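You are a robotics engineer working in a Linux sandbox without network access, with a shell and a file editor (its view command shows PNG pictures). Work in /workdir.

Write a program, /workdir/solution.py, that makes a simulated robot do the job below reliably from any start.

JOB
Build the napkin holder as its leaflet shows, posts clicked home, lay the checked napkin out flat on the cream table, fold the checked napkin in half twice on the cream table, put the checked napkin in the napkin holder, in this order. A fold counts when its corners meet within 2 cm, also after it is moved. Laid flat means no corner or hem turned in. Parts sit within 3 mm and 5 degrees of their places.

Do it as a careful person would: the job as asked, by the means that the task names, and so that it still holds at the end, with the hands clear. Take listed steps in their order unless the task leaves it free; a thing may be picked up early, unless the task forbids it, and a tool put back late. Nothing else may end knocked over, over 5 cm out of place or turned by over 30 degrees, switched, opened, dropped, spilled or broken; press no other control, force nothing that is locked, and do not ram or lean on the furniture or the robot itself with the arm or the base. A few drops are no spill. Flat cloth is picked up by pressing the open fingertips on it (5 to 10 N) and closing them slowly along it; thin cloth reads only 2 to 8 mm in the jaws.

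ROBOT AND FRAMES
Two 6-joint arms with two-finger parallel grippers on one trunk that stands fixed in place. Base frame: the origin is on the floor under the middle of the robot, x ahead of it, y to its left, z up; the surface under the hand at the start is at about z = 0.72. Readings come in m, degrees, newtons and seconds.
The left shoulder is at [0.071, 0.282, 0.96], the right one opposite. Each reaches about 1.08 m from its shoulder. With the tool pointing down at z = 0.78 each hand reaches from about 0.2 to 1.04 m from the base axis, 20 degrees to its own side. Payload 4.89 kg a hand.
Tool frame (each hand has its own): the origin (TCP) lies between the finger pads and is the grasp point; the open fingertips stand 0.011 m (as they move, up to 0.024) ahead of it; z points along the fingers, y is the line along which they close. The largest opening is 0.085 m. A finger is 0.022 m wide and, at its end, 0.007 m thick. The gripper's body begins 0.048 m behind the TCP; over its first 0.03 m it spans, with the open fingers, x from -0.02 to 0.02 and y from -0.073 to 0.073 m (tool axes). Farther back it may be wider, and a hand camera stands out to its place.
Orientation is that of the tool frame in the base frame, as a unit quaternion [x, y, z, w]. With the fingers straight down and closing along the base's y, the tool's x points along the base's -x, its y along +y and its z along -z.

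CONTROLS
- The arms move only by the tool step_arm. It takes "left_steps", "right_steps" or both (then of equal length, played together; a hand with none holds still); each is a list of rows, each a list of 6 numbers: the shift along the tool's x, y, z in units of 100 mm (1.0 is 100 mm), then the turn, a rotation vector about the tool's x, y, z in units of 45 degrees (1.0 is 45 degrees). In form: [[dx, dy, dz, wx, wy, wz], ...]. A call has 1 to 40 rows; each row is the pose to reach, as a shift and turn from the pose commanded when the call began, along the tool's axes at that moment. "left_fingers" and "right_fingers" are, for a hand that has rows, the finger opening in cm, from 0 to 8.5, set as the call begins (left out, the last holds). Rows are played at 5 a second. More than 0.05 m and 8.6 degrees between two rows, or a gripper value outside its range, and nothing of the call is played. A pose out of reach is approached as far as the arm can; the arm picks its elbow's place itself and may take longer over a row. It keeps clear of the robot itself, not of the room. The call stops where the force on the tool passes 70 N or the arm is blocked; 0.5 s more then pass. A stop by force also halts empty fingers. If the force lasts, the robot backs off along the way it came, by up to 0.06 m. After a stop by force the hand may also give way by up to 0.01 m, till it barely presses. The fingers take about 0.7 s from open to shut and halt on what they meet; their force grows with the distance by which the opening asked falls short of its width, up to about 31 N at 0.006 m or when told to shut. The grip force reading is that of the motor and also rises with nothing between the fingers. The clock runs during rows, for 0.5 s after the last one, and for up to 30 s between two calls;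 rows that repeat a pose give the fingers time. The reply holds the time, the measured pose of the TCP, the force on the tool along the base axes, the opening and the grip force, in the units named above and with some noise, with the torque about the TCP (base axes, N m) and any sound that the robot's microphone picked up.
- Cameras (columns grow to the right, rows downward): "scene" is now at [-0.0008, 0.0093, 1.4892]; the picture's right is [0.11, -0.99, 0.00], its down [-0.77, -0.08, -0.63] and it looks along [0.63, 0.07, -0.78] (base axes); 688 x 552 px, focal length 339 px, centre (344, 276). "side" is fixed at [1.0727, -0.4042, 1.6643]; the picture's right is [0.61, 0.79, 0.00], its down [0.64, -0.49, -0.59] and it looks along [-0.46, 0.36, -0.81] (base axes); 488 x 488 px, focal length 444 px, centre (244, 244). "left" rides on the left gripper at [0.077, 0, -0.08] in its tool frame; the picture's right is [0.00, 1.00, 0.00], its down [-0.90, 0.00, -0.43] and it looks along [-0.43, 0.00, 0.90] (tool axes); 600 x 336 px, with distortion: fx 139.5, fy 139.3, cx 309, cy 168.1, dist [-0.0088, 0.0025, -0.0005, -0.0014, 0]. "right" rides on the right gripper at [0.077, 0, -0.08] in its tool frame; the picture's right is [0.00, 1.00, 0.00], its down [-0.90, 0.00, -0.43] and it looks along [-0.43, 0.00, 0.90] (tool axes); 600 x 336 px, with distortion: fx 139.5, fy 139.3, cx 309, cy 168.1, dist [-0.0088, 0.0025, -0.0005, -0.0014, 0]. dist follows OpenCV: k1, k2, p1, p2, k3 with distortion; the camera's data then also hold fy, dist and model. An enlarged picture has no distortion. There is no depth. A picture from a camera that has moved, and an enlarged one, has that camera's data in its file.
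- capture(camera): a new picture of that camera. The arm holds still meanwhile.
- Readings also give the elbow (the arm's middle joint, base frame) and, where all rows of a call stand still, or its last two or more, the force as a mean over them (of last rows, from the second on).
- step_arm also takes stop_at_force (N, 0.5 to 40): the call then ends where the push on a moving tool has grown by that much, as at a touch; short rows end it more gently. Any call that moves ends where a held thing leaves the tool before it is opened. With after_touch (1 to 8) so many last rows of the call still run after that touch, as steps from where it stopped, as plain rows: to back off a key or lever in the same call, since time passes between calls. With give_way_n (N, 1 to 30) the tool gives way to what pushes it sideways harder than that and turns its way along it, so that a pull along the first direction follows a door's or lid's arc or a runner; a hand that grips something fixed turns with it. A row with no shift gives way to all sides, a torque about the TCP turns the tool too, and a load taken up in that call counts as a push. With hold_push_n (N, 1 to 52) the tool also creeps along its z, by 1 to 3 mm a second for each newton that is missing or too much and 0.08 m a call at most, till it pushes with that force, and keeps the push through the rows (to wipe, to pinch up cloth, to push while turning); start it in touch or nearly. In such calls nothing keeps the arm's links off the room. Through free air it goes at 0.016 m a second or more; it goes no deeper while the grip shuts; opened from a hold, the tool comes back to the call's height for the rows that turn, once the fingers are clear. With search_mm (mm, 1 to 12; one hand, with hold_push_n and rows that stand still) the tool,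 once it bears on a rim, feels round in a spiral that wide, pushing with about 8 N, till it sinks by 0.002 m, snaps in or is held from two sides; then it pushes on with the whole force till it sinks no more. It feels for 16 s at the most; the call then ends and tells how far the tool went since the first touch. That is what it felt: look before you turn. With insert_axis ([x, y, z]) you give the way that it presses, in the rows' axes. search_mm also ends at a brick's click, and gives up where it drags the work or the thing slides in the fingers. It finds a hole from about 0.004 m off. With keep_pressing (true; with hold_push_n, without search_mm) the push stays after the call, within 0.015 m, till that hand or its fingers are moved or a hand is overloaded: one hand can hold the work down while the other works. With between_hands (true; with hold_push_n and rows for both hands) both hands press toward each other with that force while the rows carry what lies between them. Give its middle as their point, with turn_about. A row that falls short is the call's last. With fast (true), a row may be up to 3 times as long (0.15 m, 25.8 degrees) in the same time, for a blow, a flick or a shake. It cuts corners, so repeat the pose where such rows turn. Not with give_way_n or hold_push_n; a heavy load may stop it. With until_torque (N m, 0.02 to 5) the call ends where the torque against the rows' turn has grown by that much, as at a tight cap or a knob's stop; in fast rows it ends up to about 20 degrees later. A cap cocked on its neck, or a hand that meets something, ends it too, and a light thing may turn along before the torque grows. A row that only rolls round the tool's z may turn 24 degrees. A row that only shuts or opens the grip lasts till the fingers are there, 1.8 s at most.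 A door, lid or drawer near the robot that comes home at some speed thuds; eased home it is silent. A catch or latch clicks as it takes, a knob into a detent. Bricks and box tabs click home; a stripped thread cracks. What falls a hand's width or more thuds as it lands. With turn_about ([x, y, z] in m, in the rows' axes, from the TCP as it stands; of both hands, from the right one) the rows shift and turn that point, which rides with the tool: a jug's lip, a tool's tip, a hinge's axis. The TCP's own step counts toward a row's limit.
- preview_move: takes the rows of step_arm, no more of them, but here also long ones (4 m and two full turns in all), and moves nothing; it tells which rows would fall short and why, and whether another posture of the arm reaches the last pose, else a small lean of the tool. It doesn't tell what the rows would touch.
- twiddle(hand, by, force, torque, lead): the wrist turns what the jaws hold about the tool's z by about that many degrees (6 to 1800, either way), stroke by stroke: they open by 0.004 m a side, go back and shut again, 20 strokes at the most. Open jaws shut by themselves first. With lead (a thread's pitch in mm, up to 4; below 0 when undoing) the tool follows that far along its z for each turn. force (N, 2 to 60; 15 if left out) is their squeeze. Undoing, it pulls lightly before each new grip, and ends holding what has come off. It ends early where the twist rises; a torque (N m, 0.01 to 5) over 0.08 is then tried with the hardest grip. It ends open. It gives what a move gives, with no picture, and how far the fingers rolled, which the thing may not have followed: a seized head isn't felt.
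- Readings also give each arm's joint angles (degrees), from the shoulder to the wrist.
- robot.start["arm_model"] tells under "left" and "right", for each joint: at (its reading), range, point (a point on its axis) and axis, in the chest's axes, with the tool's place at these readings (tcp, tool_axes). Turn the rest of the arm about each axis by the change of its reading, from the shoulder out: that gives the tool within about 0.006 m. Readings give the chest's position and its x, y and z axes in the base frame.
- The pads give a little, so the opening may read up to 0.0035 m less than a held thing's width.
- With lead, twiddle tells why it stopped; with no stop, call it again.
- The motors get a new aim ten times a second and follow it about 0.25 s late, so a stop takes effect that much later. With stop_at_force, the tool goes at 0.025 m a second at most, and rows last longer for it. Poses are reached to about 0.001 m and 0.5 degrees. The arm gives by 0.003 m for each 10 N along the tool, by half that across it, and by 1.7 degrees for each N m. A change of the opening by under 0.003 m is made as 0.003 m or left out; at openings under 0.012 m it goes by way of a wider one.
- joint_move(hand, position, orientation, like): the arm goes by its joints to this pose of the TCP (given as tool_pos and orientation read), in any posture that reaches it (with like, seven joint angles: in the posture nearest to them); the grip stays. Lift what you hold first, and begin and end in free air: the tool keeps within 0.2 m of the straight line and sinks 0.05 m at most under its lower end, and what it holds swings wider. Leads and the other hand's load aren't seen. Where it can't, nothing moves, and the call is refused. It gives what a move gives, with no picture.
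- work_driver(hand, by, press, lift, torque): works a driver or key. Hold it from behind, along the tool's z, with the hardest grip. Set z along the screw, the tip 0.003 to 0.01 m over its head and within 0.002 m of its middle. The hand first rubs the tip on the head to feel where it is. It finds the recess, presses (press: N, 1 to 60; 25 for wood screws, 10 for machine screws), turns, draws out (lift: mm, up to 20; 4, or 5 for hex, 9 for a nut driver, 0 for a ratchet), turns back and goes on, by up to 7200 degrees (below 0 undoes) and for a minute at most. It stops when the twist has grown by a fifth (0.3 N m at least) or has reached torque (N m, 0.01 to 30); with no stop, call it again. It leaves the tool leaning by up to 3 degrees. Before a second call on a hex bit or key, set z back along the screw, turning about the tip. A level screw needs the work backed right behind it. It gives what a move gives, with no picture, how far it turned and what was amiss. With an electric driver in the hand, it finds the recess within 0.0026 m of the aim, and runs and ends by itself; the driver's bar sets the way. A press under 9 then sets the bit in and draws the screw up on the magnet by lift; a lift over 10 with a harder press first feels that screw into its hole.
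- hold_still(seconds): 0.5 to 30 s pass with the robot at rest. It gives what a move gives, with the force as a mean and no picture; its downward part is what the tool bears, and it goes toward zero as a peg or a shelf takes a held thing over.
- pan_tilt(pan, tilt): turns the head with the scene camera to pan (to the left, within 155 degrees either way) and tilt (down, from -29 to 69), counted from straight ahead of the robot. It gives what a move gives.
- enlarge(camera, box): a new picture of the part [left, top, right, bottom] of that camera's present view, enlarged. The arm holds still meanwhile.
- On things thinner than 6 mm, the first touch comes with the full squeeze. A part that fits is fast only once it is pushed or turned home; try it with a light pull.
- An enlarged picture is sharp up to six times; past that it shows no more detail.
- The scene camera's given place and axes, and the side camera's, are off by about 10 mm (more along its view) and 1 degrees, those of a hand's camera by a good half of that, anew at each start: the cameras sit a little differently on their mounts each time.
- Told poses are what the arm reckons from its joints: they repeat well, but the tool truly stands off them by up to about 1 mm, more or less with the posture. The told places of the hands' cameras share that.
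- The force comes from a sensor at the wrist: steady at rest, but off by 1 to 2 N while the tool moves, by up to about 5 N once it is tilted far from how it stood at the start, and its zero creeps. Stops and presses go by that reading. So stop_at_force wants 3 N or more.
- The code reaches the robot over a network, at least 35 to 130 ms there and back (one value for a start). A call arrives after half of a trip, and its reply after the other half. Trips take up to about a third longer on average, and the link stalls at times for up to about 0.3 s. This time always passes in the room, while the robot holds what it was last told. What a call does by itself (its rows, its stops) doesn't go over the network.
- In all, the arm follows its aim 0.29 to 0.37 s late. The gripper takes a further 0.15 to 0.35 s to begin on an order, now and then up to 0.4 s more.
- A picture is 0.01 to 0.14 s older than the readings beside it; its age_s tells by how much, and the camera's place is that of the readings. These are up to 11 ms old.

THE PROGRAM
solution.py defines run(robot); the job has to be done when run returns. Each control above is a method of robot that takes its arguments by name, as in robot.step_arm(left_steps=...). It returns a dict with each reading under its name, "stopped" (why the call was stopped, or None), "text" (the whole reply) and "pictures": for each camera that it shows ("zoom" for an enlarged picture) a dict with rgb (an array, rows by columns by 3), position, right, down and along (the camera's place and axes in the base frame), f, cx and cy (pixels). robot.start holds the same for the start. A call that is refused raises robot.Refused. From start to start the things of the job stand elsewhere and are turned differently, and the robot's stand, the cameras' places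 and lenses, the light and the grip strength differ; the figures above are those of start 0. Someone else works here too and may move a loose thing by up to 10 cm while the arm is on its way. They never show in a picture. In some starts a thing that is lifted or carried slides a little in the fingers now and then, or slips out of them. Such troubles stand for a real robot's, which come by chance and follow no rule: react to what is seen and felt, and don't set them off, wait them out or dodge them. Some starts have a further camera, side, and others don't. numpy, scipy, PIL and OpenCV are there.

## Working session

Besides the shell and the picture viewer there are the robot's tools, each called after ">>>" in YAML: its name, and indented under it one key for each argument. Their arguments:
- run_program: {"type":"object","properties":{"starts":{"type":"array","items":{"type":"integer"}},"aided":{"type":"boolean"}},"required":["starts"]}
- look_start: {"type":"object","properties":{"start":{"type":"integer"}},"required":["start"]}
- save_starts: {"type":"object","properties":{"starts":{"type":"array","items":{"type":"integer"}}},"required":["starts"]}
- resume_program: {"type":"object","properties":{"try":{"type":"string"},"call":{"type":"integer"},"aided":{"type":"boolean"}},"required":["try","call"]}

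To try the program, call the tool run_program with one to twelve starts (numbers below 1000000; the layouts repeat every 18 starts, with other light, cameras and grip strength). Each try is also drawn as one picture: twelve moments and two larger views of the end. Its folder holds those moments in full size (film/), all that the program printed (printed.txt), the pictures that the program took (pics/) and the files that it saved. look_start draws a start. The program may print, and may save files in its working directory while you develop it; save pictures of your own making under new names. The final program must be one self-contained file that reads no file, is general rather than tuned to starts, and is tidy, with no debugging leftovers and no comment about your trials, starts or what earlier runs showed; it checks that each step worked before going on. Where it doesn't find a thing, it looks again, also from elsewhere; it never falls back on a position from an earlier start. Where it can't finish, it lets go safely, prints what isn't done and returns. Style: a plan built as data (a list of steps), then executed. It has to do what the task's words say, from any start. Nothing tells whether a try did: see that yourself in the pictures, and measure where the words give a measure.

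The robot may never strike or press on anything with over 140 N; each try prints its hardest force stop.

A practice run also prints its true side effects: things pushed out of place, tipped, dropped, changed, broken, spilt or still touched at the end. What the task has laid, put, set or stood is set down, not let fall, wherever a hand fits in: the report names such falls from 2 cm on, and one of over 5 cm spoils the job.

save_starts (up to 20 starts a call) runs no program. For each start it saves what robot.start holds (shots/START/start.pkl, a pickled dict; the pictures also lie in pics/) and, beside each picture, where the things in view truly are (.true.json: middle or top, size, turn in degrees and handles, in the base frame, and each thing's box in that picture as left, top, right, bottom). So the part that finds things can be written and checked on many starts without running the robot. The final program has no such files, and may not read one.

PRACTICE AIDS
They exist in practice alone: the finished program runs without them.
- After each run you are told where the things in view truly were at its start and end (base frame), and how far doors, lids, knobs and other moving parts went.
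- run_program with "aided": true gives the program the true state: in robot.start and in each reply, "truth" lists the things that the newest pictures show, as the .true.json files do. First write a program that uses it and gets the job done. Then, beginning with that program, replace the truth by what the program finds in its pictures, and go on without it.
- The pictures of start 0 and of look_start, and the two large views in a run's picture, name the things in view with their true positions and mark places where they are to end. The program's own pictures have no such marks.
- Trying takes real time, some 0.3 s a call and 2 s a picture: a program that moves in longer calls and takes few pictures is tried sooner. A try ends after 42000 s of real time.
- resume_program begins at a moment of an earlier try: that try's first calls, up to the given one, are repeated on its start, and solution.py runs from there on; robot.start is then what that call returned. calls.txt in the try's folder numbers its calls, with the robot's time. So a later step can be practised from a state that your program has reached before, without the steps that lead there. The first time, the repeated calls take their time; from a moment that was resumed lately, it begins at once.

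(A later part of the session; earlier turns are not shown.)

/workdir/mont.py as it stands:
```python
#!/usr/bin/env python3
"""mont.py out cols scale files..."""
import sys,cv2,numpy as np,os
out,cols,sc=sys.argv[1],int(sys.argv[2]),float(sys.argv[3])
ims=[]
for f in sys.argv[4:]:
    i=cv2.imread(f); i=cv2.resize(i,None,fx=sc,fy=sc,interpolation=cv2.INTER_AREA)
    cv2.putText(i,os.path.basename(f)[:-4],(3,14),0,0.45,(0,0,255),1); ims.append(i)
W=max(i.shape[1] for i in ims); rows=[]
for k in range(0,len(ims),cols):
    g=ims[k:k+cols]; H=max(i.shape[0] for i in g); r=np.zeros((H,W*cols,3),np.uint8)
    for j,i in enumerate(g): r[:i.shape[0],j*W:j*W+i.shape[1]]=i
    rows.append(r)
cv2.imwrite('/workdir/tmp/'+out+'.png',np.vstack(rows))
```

```bash
cd /workdir && cat src/e22.py && cat src/rs.py && cat show.sh
```

```text
def shots(bench, tag, hands=HANDS, box=(235, 120, 385, 260)):
    for h in hands:
        pic = bench.rig.call('enlarge', camera=h, box=list(box))['pictures']['zoom']
        cv2.imwrite(f's{bench.rig.n:03d}{h[0]}_{tag}.png', pic['rgb'][:, 100:-100, ::-1])
def tight(bench, hands):
    for _ in range(4):
        if all(bench.rig.state[h + '_gripper_force'] > 12 for h in hands): break
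        bench.rig.stay(hands, 2, hold_push_n=6)
    note('tight', [(bench.rig.opening(h), bench.rig.state[h + '_gripper_force']) for h in hands])
def reset(bench, napkin, corner, hand):
    rig = bench.rig; out = unit(corner - napkin.corners.mean(0))
    point = corner - out * (0.014 + 0.0275)
    tool = contacts(bench, hand, point, out, 0, 0.055)[0][1]
    dbg_plan('reset', {hand: tool})
    bench.take_over(hand); bench.travel(hand, shifted(tool, UP * 0.06), fingers=0.055)
    press_on(bench, {hand: tool})
    rig.nudge(hand, -out * 0.021, speed=0.015, fingers=0.013, hold_push_n=6)
    shots(bench, 'arch', [hand])
    rig.nudge(hand, out * 0.0355, speed=0.015, fingers=0.084, hold_push_n=6)
    rig.nudge(hand, UP * 0.06, speed=0.12)
def fold1(bench, napkin, offset=0.005):
    rig = bench.rig; way = -AHEAD
    tools = {h: shifted(t, -way * offset) for h, t in fold_line(bench, napkin).items()}; hands = list(tools)
    middle = handy(bench, 0.06) + AHEAD * 0.02
    dbg_plan('fold', tools)
    hover(bench, tools, FOLD_BITE)
    pinch(bench, tools, {hand: np.zeros(3) for hand in hands}); tight(bench, hands)
    start, half, bearing = held_line(bench, hands)
    yaws = {hand: rig.arms[hand].yaw(tools[hand]) for hand in hands}
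    carry(bench, [abreast(bench, start + UP * 0.18, half, bearing, {hand: facing(yaw) for hand, yaw in yaws.items()})], 0.12)
    rig.follow({hand: [shifted(rig.tool(hand), direction(bearing) * side * 0.012)] for hand, side in SIDES.items()}, speed=0.02, stop_at_force=3)
    note('half', half, held_line(bench, hands)[1]); half = held_line(bench, hands)[1]
    snap(rig, 'scene', start + UP * 0.1, 0.2, 'hang')
    axes = {hand: facing(yaw + wrap(heading(way) + 90 - yaw, 180)) for hand, yaw in yaws.items()}
    carry(bench, [abreast(bench, middle + way * s + UP * z, half, 90, {hand: leaning(way, lean) @ axes[hand] for hand in hands}) for s, z, lean in SHALLOW], 0.1)
    release(bench, hands, 0.02, way * 0.035 + UP * 0.02, way * 0.05 + UP * 0.1)
    bench.napkin = middle
    return see_napkin(bench)
def fold2(bench, napkin, tilt=15):
    rig = bench.rig
    middle, long, short = napkin.box(); out = unit(short) * np.sign(short[0]); way = -LEFT
    def rim(d):
        s = np.arange(0, 0.15, 0.001); return middle + d * s[np.argmax(napkin.depth(middle + np.outer(s, d)) < 0)]
    far, near = at_height(rim(out) - out * 0.005, TABLE), at_height(rim(-out) + out * 0.008, TABLE)
    def tool(p, d, t=tilt):
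        axes = facing(heading(-d), t)
        return touching(p - d * 0.011 * np.cos(np.radians(t)), axes, FOLD_BITE)
    options = []
    for a, b in (HANDS, HANDS[::-1]):
        tools = {a: tool(far, out), b: tool(near, -out)}
        options.append((apart(bench, tools), [round(rig.arms[h].margin(t)) for h, t in tools.items()], a, tools))
    note('options', [o[:3] for o in options])
    _, _, first, tools = max(options, key=lambda o: o[0] + min(0, min(o[1]) - 8))
    tools = {h: tools[h] for h in HANDS}; hands = list(HANDS)
    dbg_plan('fold', tools)
    hover(bench, tools, FOLD_BITE)
    press_on(bench, tools); shots(bench, 'on')
    rig.stay(hands, 2, fingers=0, hold_push_n=6); tight(bench, hands)
    start = held_line(bench, hands)[0]; here = {h: rig.tool(h) for h in hands}
    shots(bench, 'shut')
    carry(bench, [{h: shifted(here[h], UP * 0.18) for h in hands}], 0.1)
    shots(bench, 'up'); snap(rig, 'scene', start + UP * 0.1, 0.2, 'hang')
    def stop(s, z, lean):
        return {h: pose(fingertips0[h] + way * s + UP * z, leaning(way, lean)) @ shifted(here[h], -fingertips0[h]) for h in hands}
    fingertips0 = {h: apply(here[h], UP * TIP) for h in hands}
    carry(bench, [stop(s + 0.04, z, lean) for s, z, lean in SHALLOW], 0.1)
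    release(bench, hands, 0.02, way * 0.035 + UP * 0.02, way * 0.05 + UP * 0.1)
    for h in hands: rig.nudge(h, LEFT * SIDES[h] * 0.05 + UP * 0.05 + out * (0.05 if h == first else -0.05))
    bench.napkin = start + way * 0.04
    return see_napkin(bench)
SHALLOW = ((-0.2, 0.18, 0), (-0.185, 0.15, 0), (-0.065, 0.112, 0), (0.02, 0.028, 20), (0.05, 0.008, 35))
def run(robot):
    bench = revive(robot, *{28: ('032_start28', 74), 32: ('032_start32', 72)}[START])
    napkin = see_napkin(bench)
    for c in napkin.corners:
        if c[1] > napkin.middle[1]: reset(bench, napkin, c, 'left')
    napkin = see_napkin(bench)
    napkin = fold1(bench, napkin)
    fold2(bench, napkin)
class Revived:
    def __init__(self, robot, start): self._r, self.start = robot, start
    def __getattr__(self, n): return getattr(self._r, n)
def revive(robot, run, number):
    "a Bench as it was at picture `number` of that run"
    s = pickle.load(open(f'/workdir/runs/{run}/d{number:03d}_state.pk', 'rb'))
    start = dict(pickle.load(open('/workdir/shots/0/start.pkl', 'rb'))); start.update({k: v for k, v in robot.start.items() if k != 'pictures'})
    if 'eyes' not in s:
        start['pictures'] = {h: robot.capture(camera=h)['pictures'][h] for h in HANDS}
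    bench = Bench(Revived(robot, start))
    if 'eyes' in s:
        for h in HANDS:
            e = bench.eyes[h]; e.mount, e.trim, e.white, e.lens.f, e.lens.centre = s['eyes'][h]
        bench.fitted = {k: POST if k[0] == 'post' else SLAT for k in s['fitted']}
        for k, v in s['more'].items(): setattr(bench, k, v)
    else:
        for l in open(f'/workdir/runs/{run}/log.txt'):
            if '>> calib' in l:
                bench.eyes[l.split()[2]].trim = jolted(np.eye(4), np.array(l.split('[')[1].split(']')[0].split(), float) / 1000)
        bench.fitted = {k: POST if k[0] == 'post' else SLAT for k in SEATS}
    bench.table, bench.holder, bench.spot, bench.trail = s['table'], s['holder'], s['spot'], s['trail']
    bench.back, bench.back_end = s['back']
    bench.napkin = None if s['middle'] is None else at_height(s['middle'], TABLE)
    return bench
def peek(bench, hand, middle, distance=0.4):
    "picture of the napkin by this hand, leaving the other where it is"
    if 1:
        side = SIDES[hand]
        tool = bench.eyes[hand].aim(middle, distance, facing(0, 0, -side * 25), 0.07)
        bench.travel(hand, tool, fingers=0.085)
        view = bench.eyes[hand].look(area(middle, 0.24, 0))
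    napkin, whole = trace(view, middle, lambda p: inside(bench.table, p) > -0.02)
    dbg_cloth(bench, view, napkin, whole)
    return napkin
#!/bin/bash
# show.sh [cols scale]: notes and pictures of the newest run
cd /workdir; date; r=$(ls -d runs/[0-9]* | tail -1); echo $r
grep -E ">> " $r/log.txt | grep -v ">> pic" | cut -c7-170; grep -hE "short|limit|blocked|passed" $r/log.txt | cut -c1-40,150-330 | head -5; tail -3 $r/printed.txt
./mont.py out ${1:-4} ${2:-0.7} $(ls -tr $r/c[0-9]*.jpg $r/s*.png 2>/dev/null)
```

>>> resume_program:
  try: "032_start28"
  call: 514
  aided: true

```text
start 28: the program ran to its end; ended at 1261 s after 75 calls; force stops 0; side effects: none; picture: runs/042_start28/film.png
truly, at the start (base frame, m): oak slat middle [0.68, -0.293, 0.736], turned -88.0 degrees; oak slat middle [0.626, -0.261, 0.736], turned -96.0 degrees; oak slat middle [0.819, -0.468, 0.736], turned -6.0 degrees; oak slat middle [0.829, -0.65, 0.736], turned -43.0 degrees; grooved post middle [0.691, -0.556, 0.735], turned -12.0 degrees; grooved post middle [0.809, -0.534, 0.735], turned -86.0 degrees; grooved post middle [0.64, -0.457, 0.735], turned 176.0 degrees; grooved post middle [0.655, -0.703, 0.735], turned 157.0 degrees; checked napkin middle [0.83, 0.104, 0.741], its own corners [[0.788, 0.104, 0.735], [0.884, 0.021, 0.722], [0.775, 0.104, 0.765], [0.743, 0.212, 0.721]], 16% lying open; cream table top [0.935, -0.62, 0.72], turned -90.0 degrees; napkin holder top [0.84, -0.305, 0.732], turned -90.0 degrees
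truly, at the end (base frame, m): oak slat middle [0.839, -0.499, 0.76], turned 1.0 degrees; oak slat middle [0.837, -0.278, 0.76], turned 1.0 degrees; oak slat middle [0.948, -0.386, 0.76], turned -89.0 degrees; oak slat middle [0.729, -0.389, 0.76], turned -89.0 degrees; grooved post middle [0.73, -0.5, 0.756], turned -89.0 degrees; grooved post middle [0.95, -0.497, 0.756], turned -179.0 degrees; grooved post middle [0.948, -0.277, 0.756], turned -179.0 degrees; grooved post middle [0.728, -0.28, 0.756], turned 90.0 degrees; checked napkin middle [0.724, 0.012, 0.729], its own corners [[0.82, 0.094, 0.721], [0.8, 0.083, 0.723], [0.79, 0.076, 0.721], [0.784, 0.064, 0.72]], 26% lying open; cream table top [0.935, -0.62, 0.72], turned -90.0 degrees; napkin holder top [0.839, -0.388, 0.732], turned -89.0 degrees
```

```bash
cd /workdir && ./show.sh 4 0.7
```

```text
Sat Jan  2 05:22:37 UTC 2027
runs/042_start28
cloth 1 #3 a=1.008 box=0.338x0.335 gap=0.006 sq=1 open=0.97 top=0.738  d=[323, 326, 329, 329, 469, 456] z=[9, 18, 1, 1]
reset [('l', [0.661, 0.12], 48, 0)]
reset [('l', [0.937, 0.131], -42, 15)]
cloth 2 #23 a=0.978 box=0.336x0.333 gap=0.038 sq=1 open=0.94 top=0.742  d=[302, 296, 327, 322, 463, 416] z=[1, 1, 1, 1]
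fold [('l', [0.803, 0.128], -86, 0), ('r', [0.812, -0.143], 93, 0)]
pinch [0.0019, 0.0024]
tight [(0.0019, 28.0), (0.0024, 5.4)]
half 0.13485768560190958 0.14168118748219985
cloth 3 #45 a=0.495 box=0.339x0.167 open=0.48 top=0.742  d=[19, 317, 2, 326, 328, 315] z=[2, 3, 4, 5]
options [(np.float64(0.03966710659500888), [12, 63], 'left'), (np.float64(0.04249318690307308), [3, 64], 'right')]
fold [('l', [0.805, 0.016], 179, 15), ('r', [0.672, 0.018], -1, 15)]
tight [(0.0064, 9.7), (0.004, 8.9)]
cloth 4 #73 a=0.263 box=0.184x0.175 open=0.26 top=0.76  d=[23, 12, 13, 47, 35, 25] z=[1, 3, 1, 0]
#62 t=1242.4 real=406 step_arm {'left_st 0.9037] F[0.9, 1.1, -0.5] o=0.0035 g=6.4 left hand out of reach, approached as far as the arm can: row 8 (row 8: joint 3 at its end (1 is at the shoulder); short by 0.011 m and 0.0
#66 t=1247.9 real=451 step_arm {'left_st71, 0.8346] F[0.9, 0.5, 0.3] o=0.0035 g=6.7 left hand out of reach, approached as far as the arm can: row 20 (row 20: joint 3 at its end (1 is at the shoulder); short by 0.005 m and
#68 t=1251.0 real=461 step_arm {'left_st0.8443] F[0.4, 0.5, -0.4] o=0.0195 g=0.2 left hand out of reach, approached as far as the arm can: row 1 (row 1: joint 3 at its end (1 is at the shoulder); short by 0.016 m and 0.0 
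#69 t=1251.9 real=462 step_arm {'left_str as the arm can: row 1 (row 1: joint 3 at its end (1 is at the shoulder); short by 0.033 m and 0.0 degrees)
```

View /workdir/tmp/out.png

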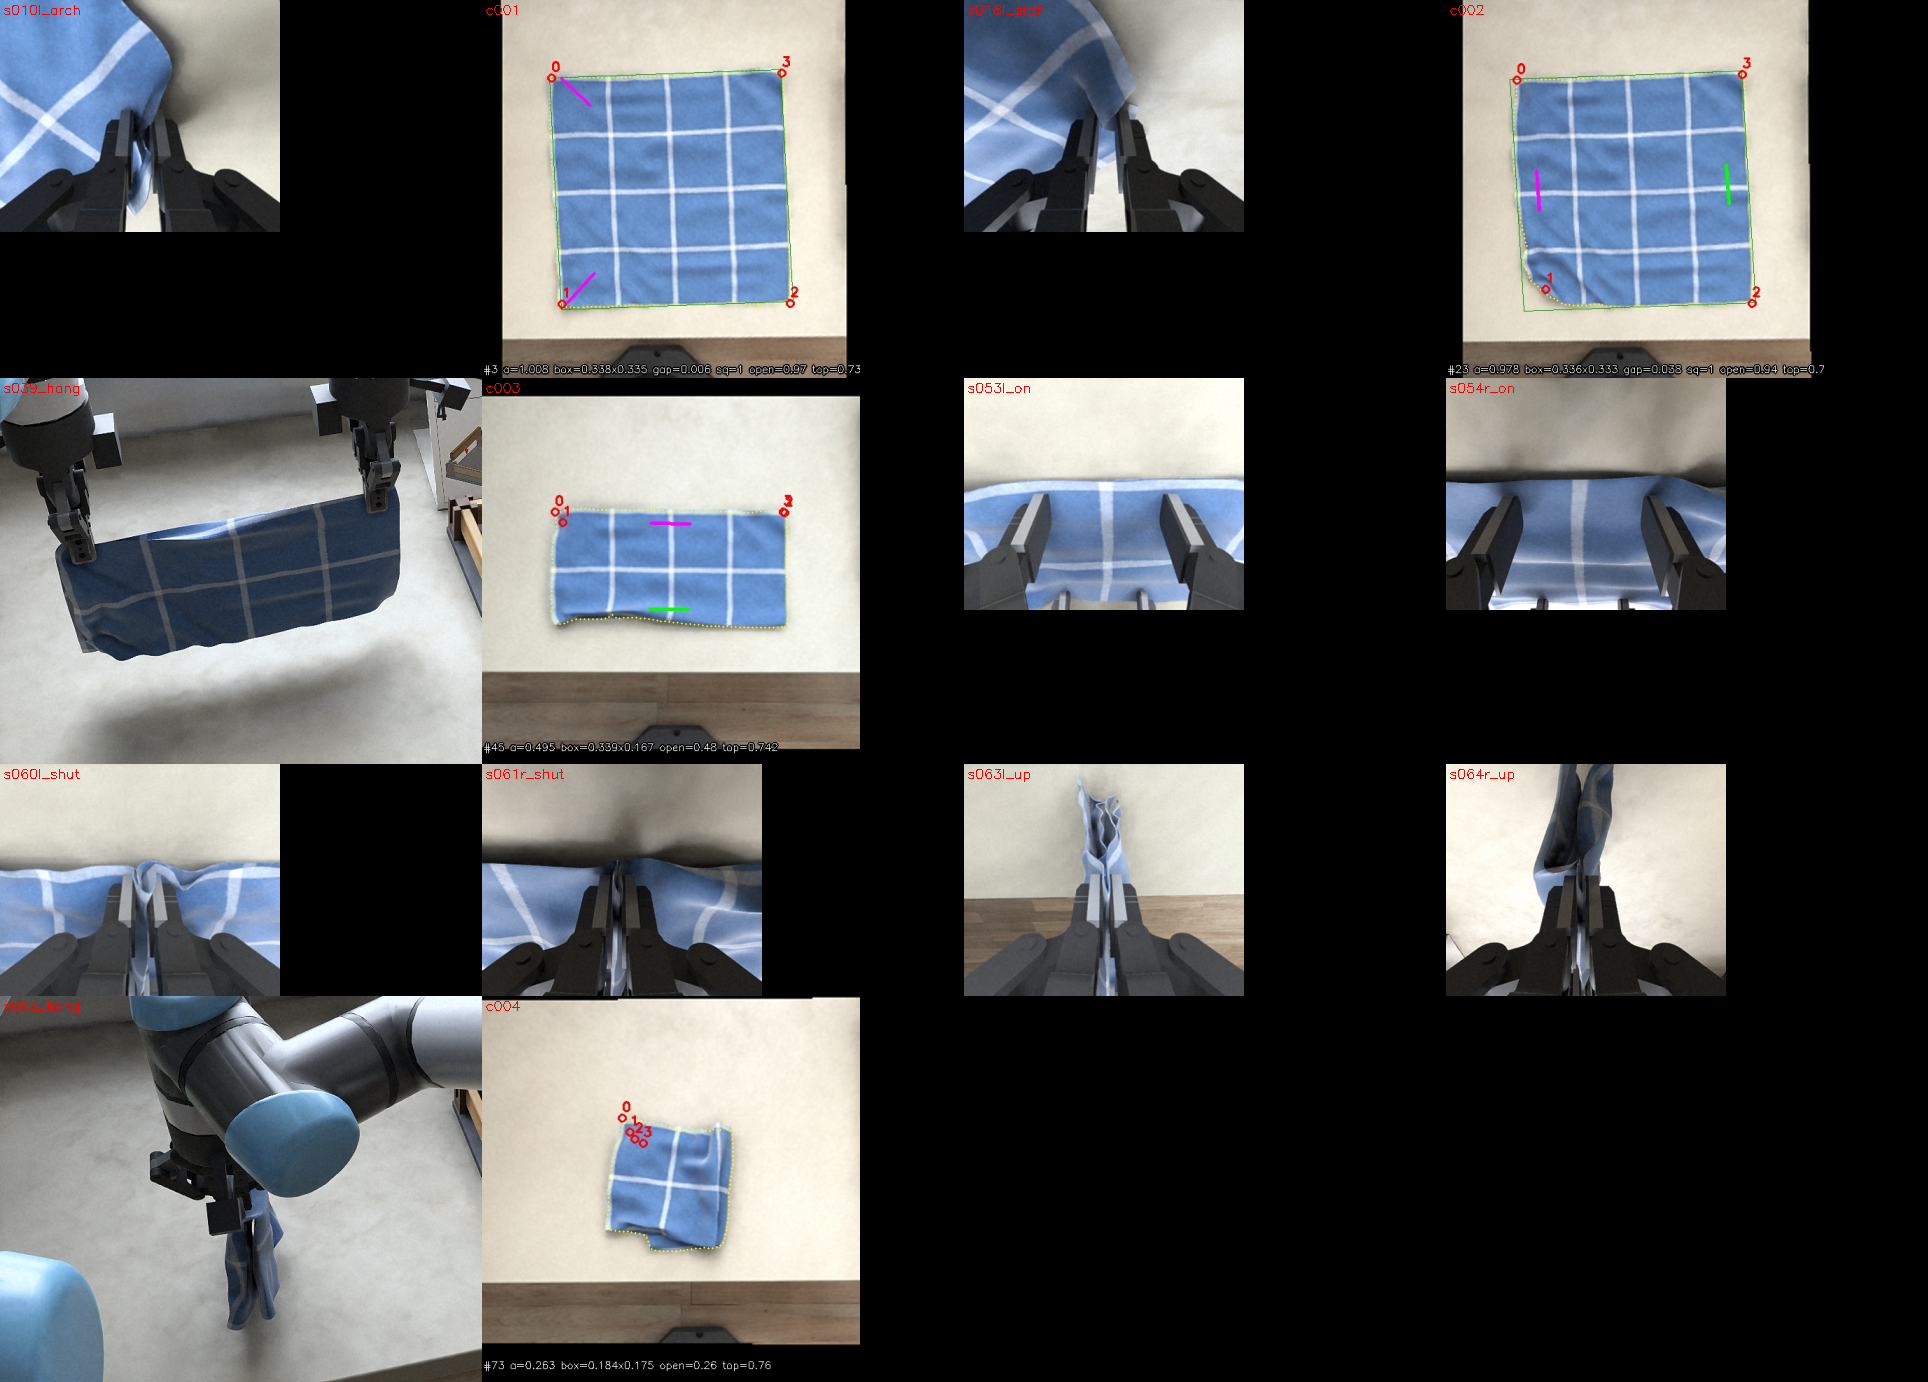

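```bash
cd /workdir
wc -l src/{core,eye,fit,find,outline,bench,build,cloth,dev,main}.py; cat src/core.py
```

```text
   230 src/core.py
    72 src/eye.py
   154 src/fit.py
   158 src/find.py
   153 src/outline.py
   255 src/bench.py
   402 src/build.py
   538 src/cloth.py
    78 src/dev.py
    63 src/main.py
  2103 total
import collections
import functools
import itertools
import re

import cv2
import numpy as np
from scipy import ndimage, optimize
from scipy.spatial.transform import Rotation

HANDS = ("left", "right")
TABLE = 0.72
UP = np.array([0.0, 0.0, 1.0])
DOWN = np.diag([-1.0, 1.0, -1.0])
TIP = 0.024


class Trouble(Exception):
    """A step did not work out."""


# ---------------------------------------------------------------- geometry

def vec(*values):
    return np.array(values, float)


def norm(v):
    return float(np.linalg.norm(v))


def unit(v):
    return np.asarray(v, float) / max(norm(v), 1e-12)


def at_height(p, z):
    return vec(p[0], p[1], z)


def heading(v):
    return float(np.degrees(np.arctan2(v[1], v[0])))


def direction(degrees):
    return vec(np.cos(np.radians(degrees)), np.sin(np.radians(degrees)), 0)


def wrap(degrees, period=360.0):
    return (degrees + period / 2) % period - period / 2


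def rotation(rotvec):
    return cv2.Rodrigues(np.asarray(rotvec, float))[0]


def turn(axis, degrees):
    return rotation(unit(axis) * np.radians(degrees))


def pose(position, axes=None):
    frame = np.eye(4)
    frame[:3, 3] = position
    if axes is not None:
        frame[:3, :3] = axes
    return frame


def shifted(frame, shift):
    return pose(frame[:3, 3] + shift, frame[:3, :3])


def apply(frame, points):
    return np.asarray(points) @ frame[:3, :3].T + frame[:3, 3]


def facing(yaw, tilt=0.0, lean=0.0):
    """Tool axes: fingers down and the camera's back towards `yaw`; `tilt` swings the fingertips
    forward about the closing line, `lean` swings them to the left."""
    return turn(UP, yaw) @ turn((1, 0, 0), lean) @ turn((0, 1, 0), -tilt) @ DOWN


def swing_and_yaw(axes):
    pivot = np.cross(-UP, axes[:, 2])
    swing = unit(pivot) * np.arctan2(norm(pivot), -axes[2, 2])
    return swing, heading(-(rotation(-swing) @ axes)[:, 0])


# ---------------------------------------------------------------- the arms

class Arm:
    """Closed-form inverse kinematics of one arm, elbow up, from the robot's own arm model."""

    def __init__(self, name, start):
        model = start["arm_model"][name]
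        points = np.array(model["point"]) + start["chest position"]
        across = unit(model["axis"][1])
        flat = [p - across * (p @ across) for p in points]
        self.mirror = vec(1, -1 if name == "left" else 1, 1)
        self.root = points[0]
        self.upper, self.fore = norm(flat[3] - flat[1]), norm(flat[4] - flat[3])
        self.side = abs((points[5] - points[0]) @ across)
        self.wrist = abs((points[6] - points[5]) @ unit(model["axis"][5]))
        self.hand = abs((np.array(model["tcp"]) - model["point"][5]) @ unit(model["axis"][6]))
        self.limits = np.delete(np.array(model["range"]), 2, 0)

    def solve(self, frame):
        """Joint angles and the places of shoulder, elbow, forearm's end and two wrist joints."""
        x, z = frame[:3, 0] * self.mirror, frame[:3, 2] * self.mirror
        centre = (frame[:3, 3] - self.root) * self.mirror - z * self.hand
        if np.hypot(*centre[:2]) < self.side + 0.05:
            return None
        pan = heading(centre) - np.degrees(np.arcsin(self.side / np.hypot(*centre[:2])))
        out, across = direction(pan), direction(pan + 90)
        link = unit(np.cross(z, across))
        end = centre - link * self.wrist - across * self.side
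        bend = (end @ end - self.upper ** 2 - self.fore ** 2) / (2 * self.upper * self.fore)
        if abs(bend) >= 1:
            return None
        elbow = np.arccos(bend)
        lift = np.arctan2(end @ out, end[2]) - np.arctan2(self.fore * np.sin(elbow), self.upper + self.fore * bend)
        pitch = np.degrees(lift + elbow) - wrap(np.degrees(np.arctan2(link @ out, link[2])) - 90)
        roll = np.degrees(np.arctan2(np.cross(x, link) @ z, -x @ link))
        angles = vec(pan, np.degrees(lift), np.degrees(elbow), pitch, np.degrees(np.arccos(z @ across)), roll)
        knee = self.upper * (out * np.sin(lift) + UP * np.cos(lift))
        places = np.array([across * self.side, knee, end, end + across * self.side, centre])
        return angles, places * self.mirror + self.root

    def margin(self, frame):
        """Degrees left to the nearest joint limit or singular posture; below 0 if out of reach."""
        solution = self.solve(frame)
        if solution is None:
            return -90.0
        q = solution[0]
        return float(min((q - self.limits[:, 0]).min(), (self.limits[:, 1] - q).min(),
                         q[2] - 10, q[4] - 20, 160 - q[4]))

    def yaw(self, frame):
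        """The tool's yaw, counted so that a straight change of it keeps the last joint in range."""
        yaw = swing_and_yaw(frame[:3, :3])[1]
        solution = self.solve(frame)
        rough = heading(frame[:3, 3] - self.root) if solution is None else \
            (solution[0][0] - solution[0][5]) * self.mirror[1]
        return rough + wrap(yaw - rough)

    def line(self, begin, end):
        """The pose as a function of the share of the way, and the turn in degrees."""
        swings = [swing_and_yaw(f[:3, :3])[0] for f in (begin, end)]
        yaws = [self.yaw(f) for f in (begin, end)]

        def between(s):
            axes = rotation(swings[0] + s * (swings[1] - swings[0])) @ facing(yaws[0] + s * (yaws[1] - yaws[0]))
            return pose(begin[:3, 3] + s * (end[:3, 3] - begin[:3, 3]), axes)

        stops = [between(s)[:3, :3] for s in np.linspace(0, 1, 5)]
        return between, 4 * max(np.degrees(Rotation.from_matrix(a.T @ b).magnitude())
                                for a, b in zip(stops, stops[1:]))


class Rig:
    """The robot's calls, in poses of the base frame."""

    def __init__(self, robot):
        self.robot = robot
        self.state, self.snaps = dict(robot.start), 0
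        self.arms = {hand: Arm(hand, robot.start) for hand in HANDS}

    def call(self, name, **arguments):
        reply = getattr(self.robot, name)(**arguments)
        self.state.update(reply)
        self.snaps += bool(re.search(r"heard:.*(snap|click)", reply["text"]))
        return reply

    def tool(self, hand):
        return pose(self.state[hand + "_tool_pos"], Rotation.from_quat(self.state[hand + "_orientation"]).as_matrix())

    def place(self, hand):
        return np.array(self.state[hand + "_tool_pos"])

    def force(self, hand):
        return np.array(self.state[hand + "_ft_force"])

    def opening(self, hand):
        return self.state[hand + "_opening"]

    def rows(self, paths, speed):
        """Cut the hands' paths, which have equally many stops, into rows that they play together."""
        rows = {hand: [] for hand in paths}
        last = {hand: self.tool(hand) for hand in paths}
        for stops in zip(*paths.values()):
            goal = dict(zip(paths, stops))
            lines = {hand: self.arms[hand].line(last[hand], goal[hand]) for hand in paths}
            count = max(max(norm(goal[h][:3, 3] - last[h][:3, 3]) * 5 / speed, lines[h][1] / 8.2) for h in paths)
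            count = max(1, int(np.ceil(count - 0.02)))
            for hand in paths:
                rows[hand] += [lines[hand][0](k / count) for k in range(1, count + 1)]
            last = goal
        return rows

    def follow(self, paths, speed=0.24, fingers=None, rest=0, **options):
        """Move along straight pieces at `speed` (m/s); `fingers` is an opening in m."""
        rows = self.rows(paths, speed)
        rows = {hand: frames + frames[-1:] * rest for hand, frames in rows.items()}
        origin = {hand: self.tool(hand) for hand in paths}
        for first in range(0, len(next(iter(rows.values()))), 40):
            arguments = dict(options)
            for hand, frames in rows.items():
                steps = [np.linalg.inv(origin[hand]) @ frame for frame in frames[first:first + 40]]
                arguments[hand + "_steps"] = [
                    np.r_[s[:3, 3] * 10, Rotation.from_matrix(s[:3, :3]).as_rotvec() * 4 / np.pi].tolist()
                    for s in steps]
                origin[hand] = origin[hand] @ steps[-1]
                if fingers is not None:
                    arguments[hand + "_fingers"] = 100 * float(fingers)
            reply = self.call("step_arm", **arguments)
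            if reply["stopped"]:
                break
        return reply

    def move(self, hand, *stops, **options):
        return self.follow({hand: stops}, **options)

    def nudge(self, hand, shift, **options):
        return self.move(hand, shifted(self.tool(hand), shift), **options)

    def stay(self, hands, rows=2, fingers=None, **options):
        for hand in [hands] if isinstance(hands, str) else hands:
            options[hand + "_steps"] = [[0.0] * 6] * rows
            if fingers is not None:
                options[hand + "_fingers"] = 100 * float(fingers)
        return self.call("step_arm", **options)
```

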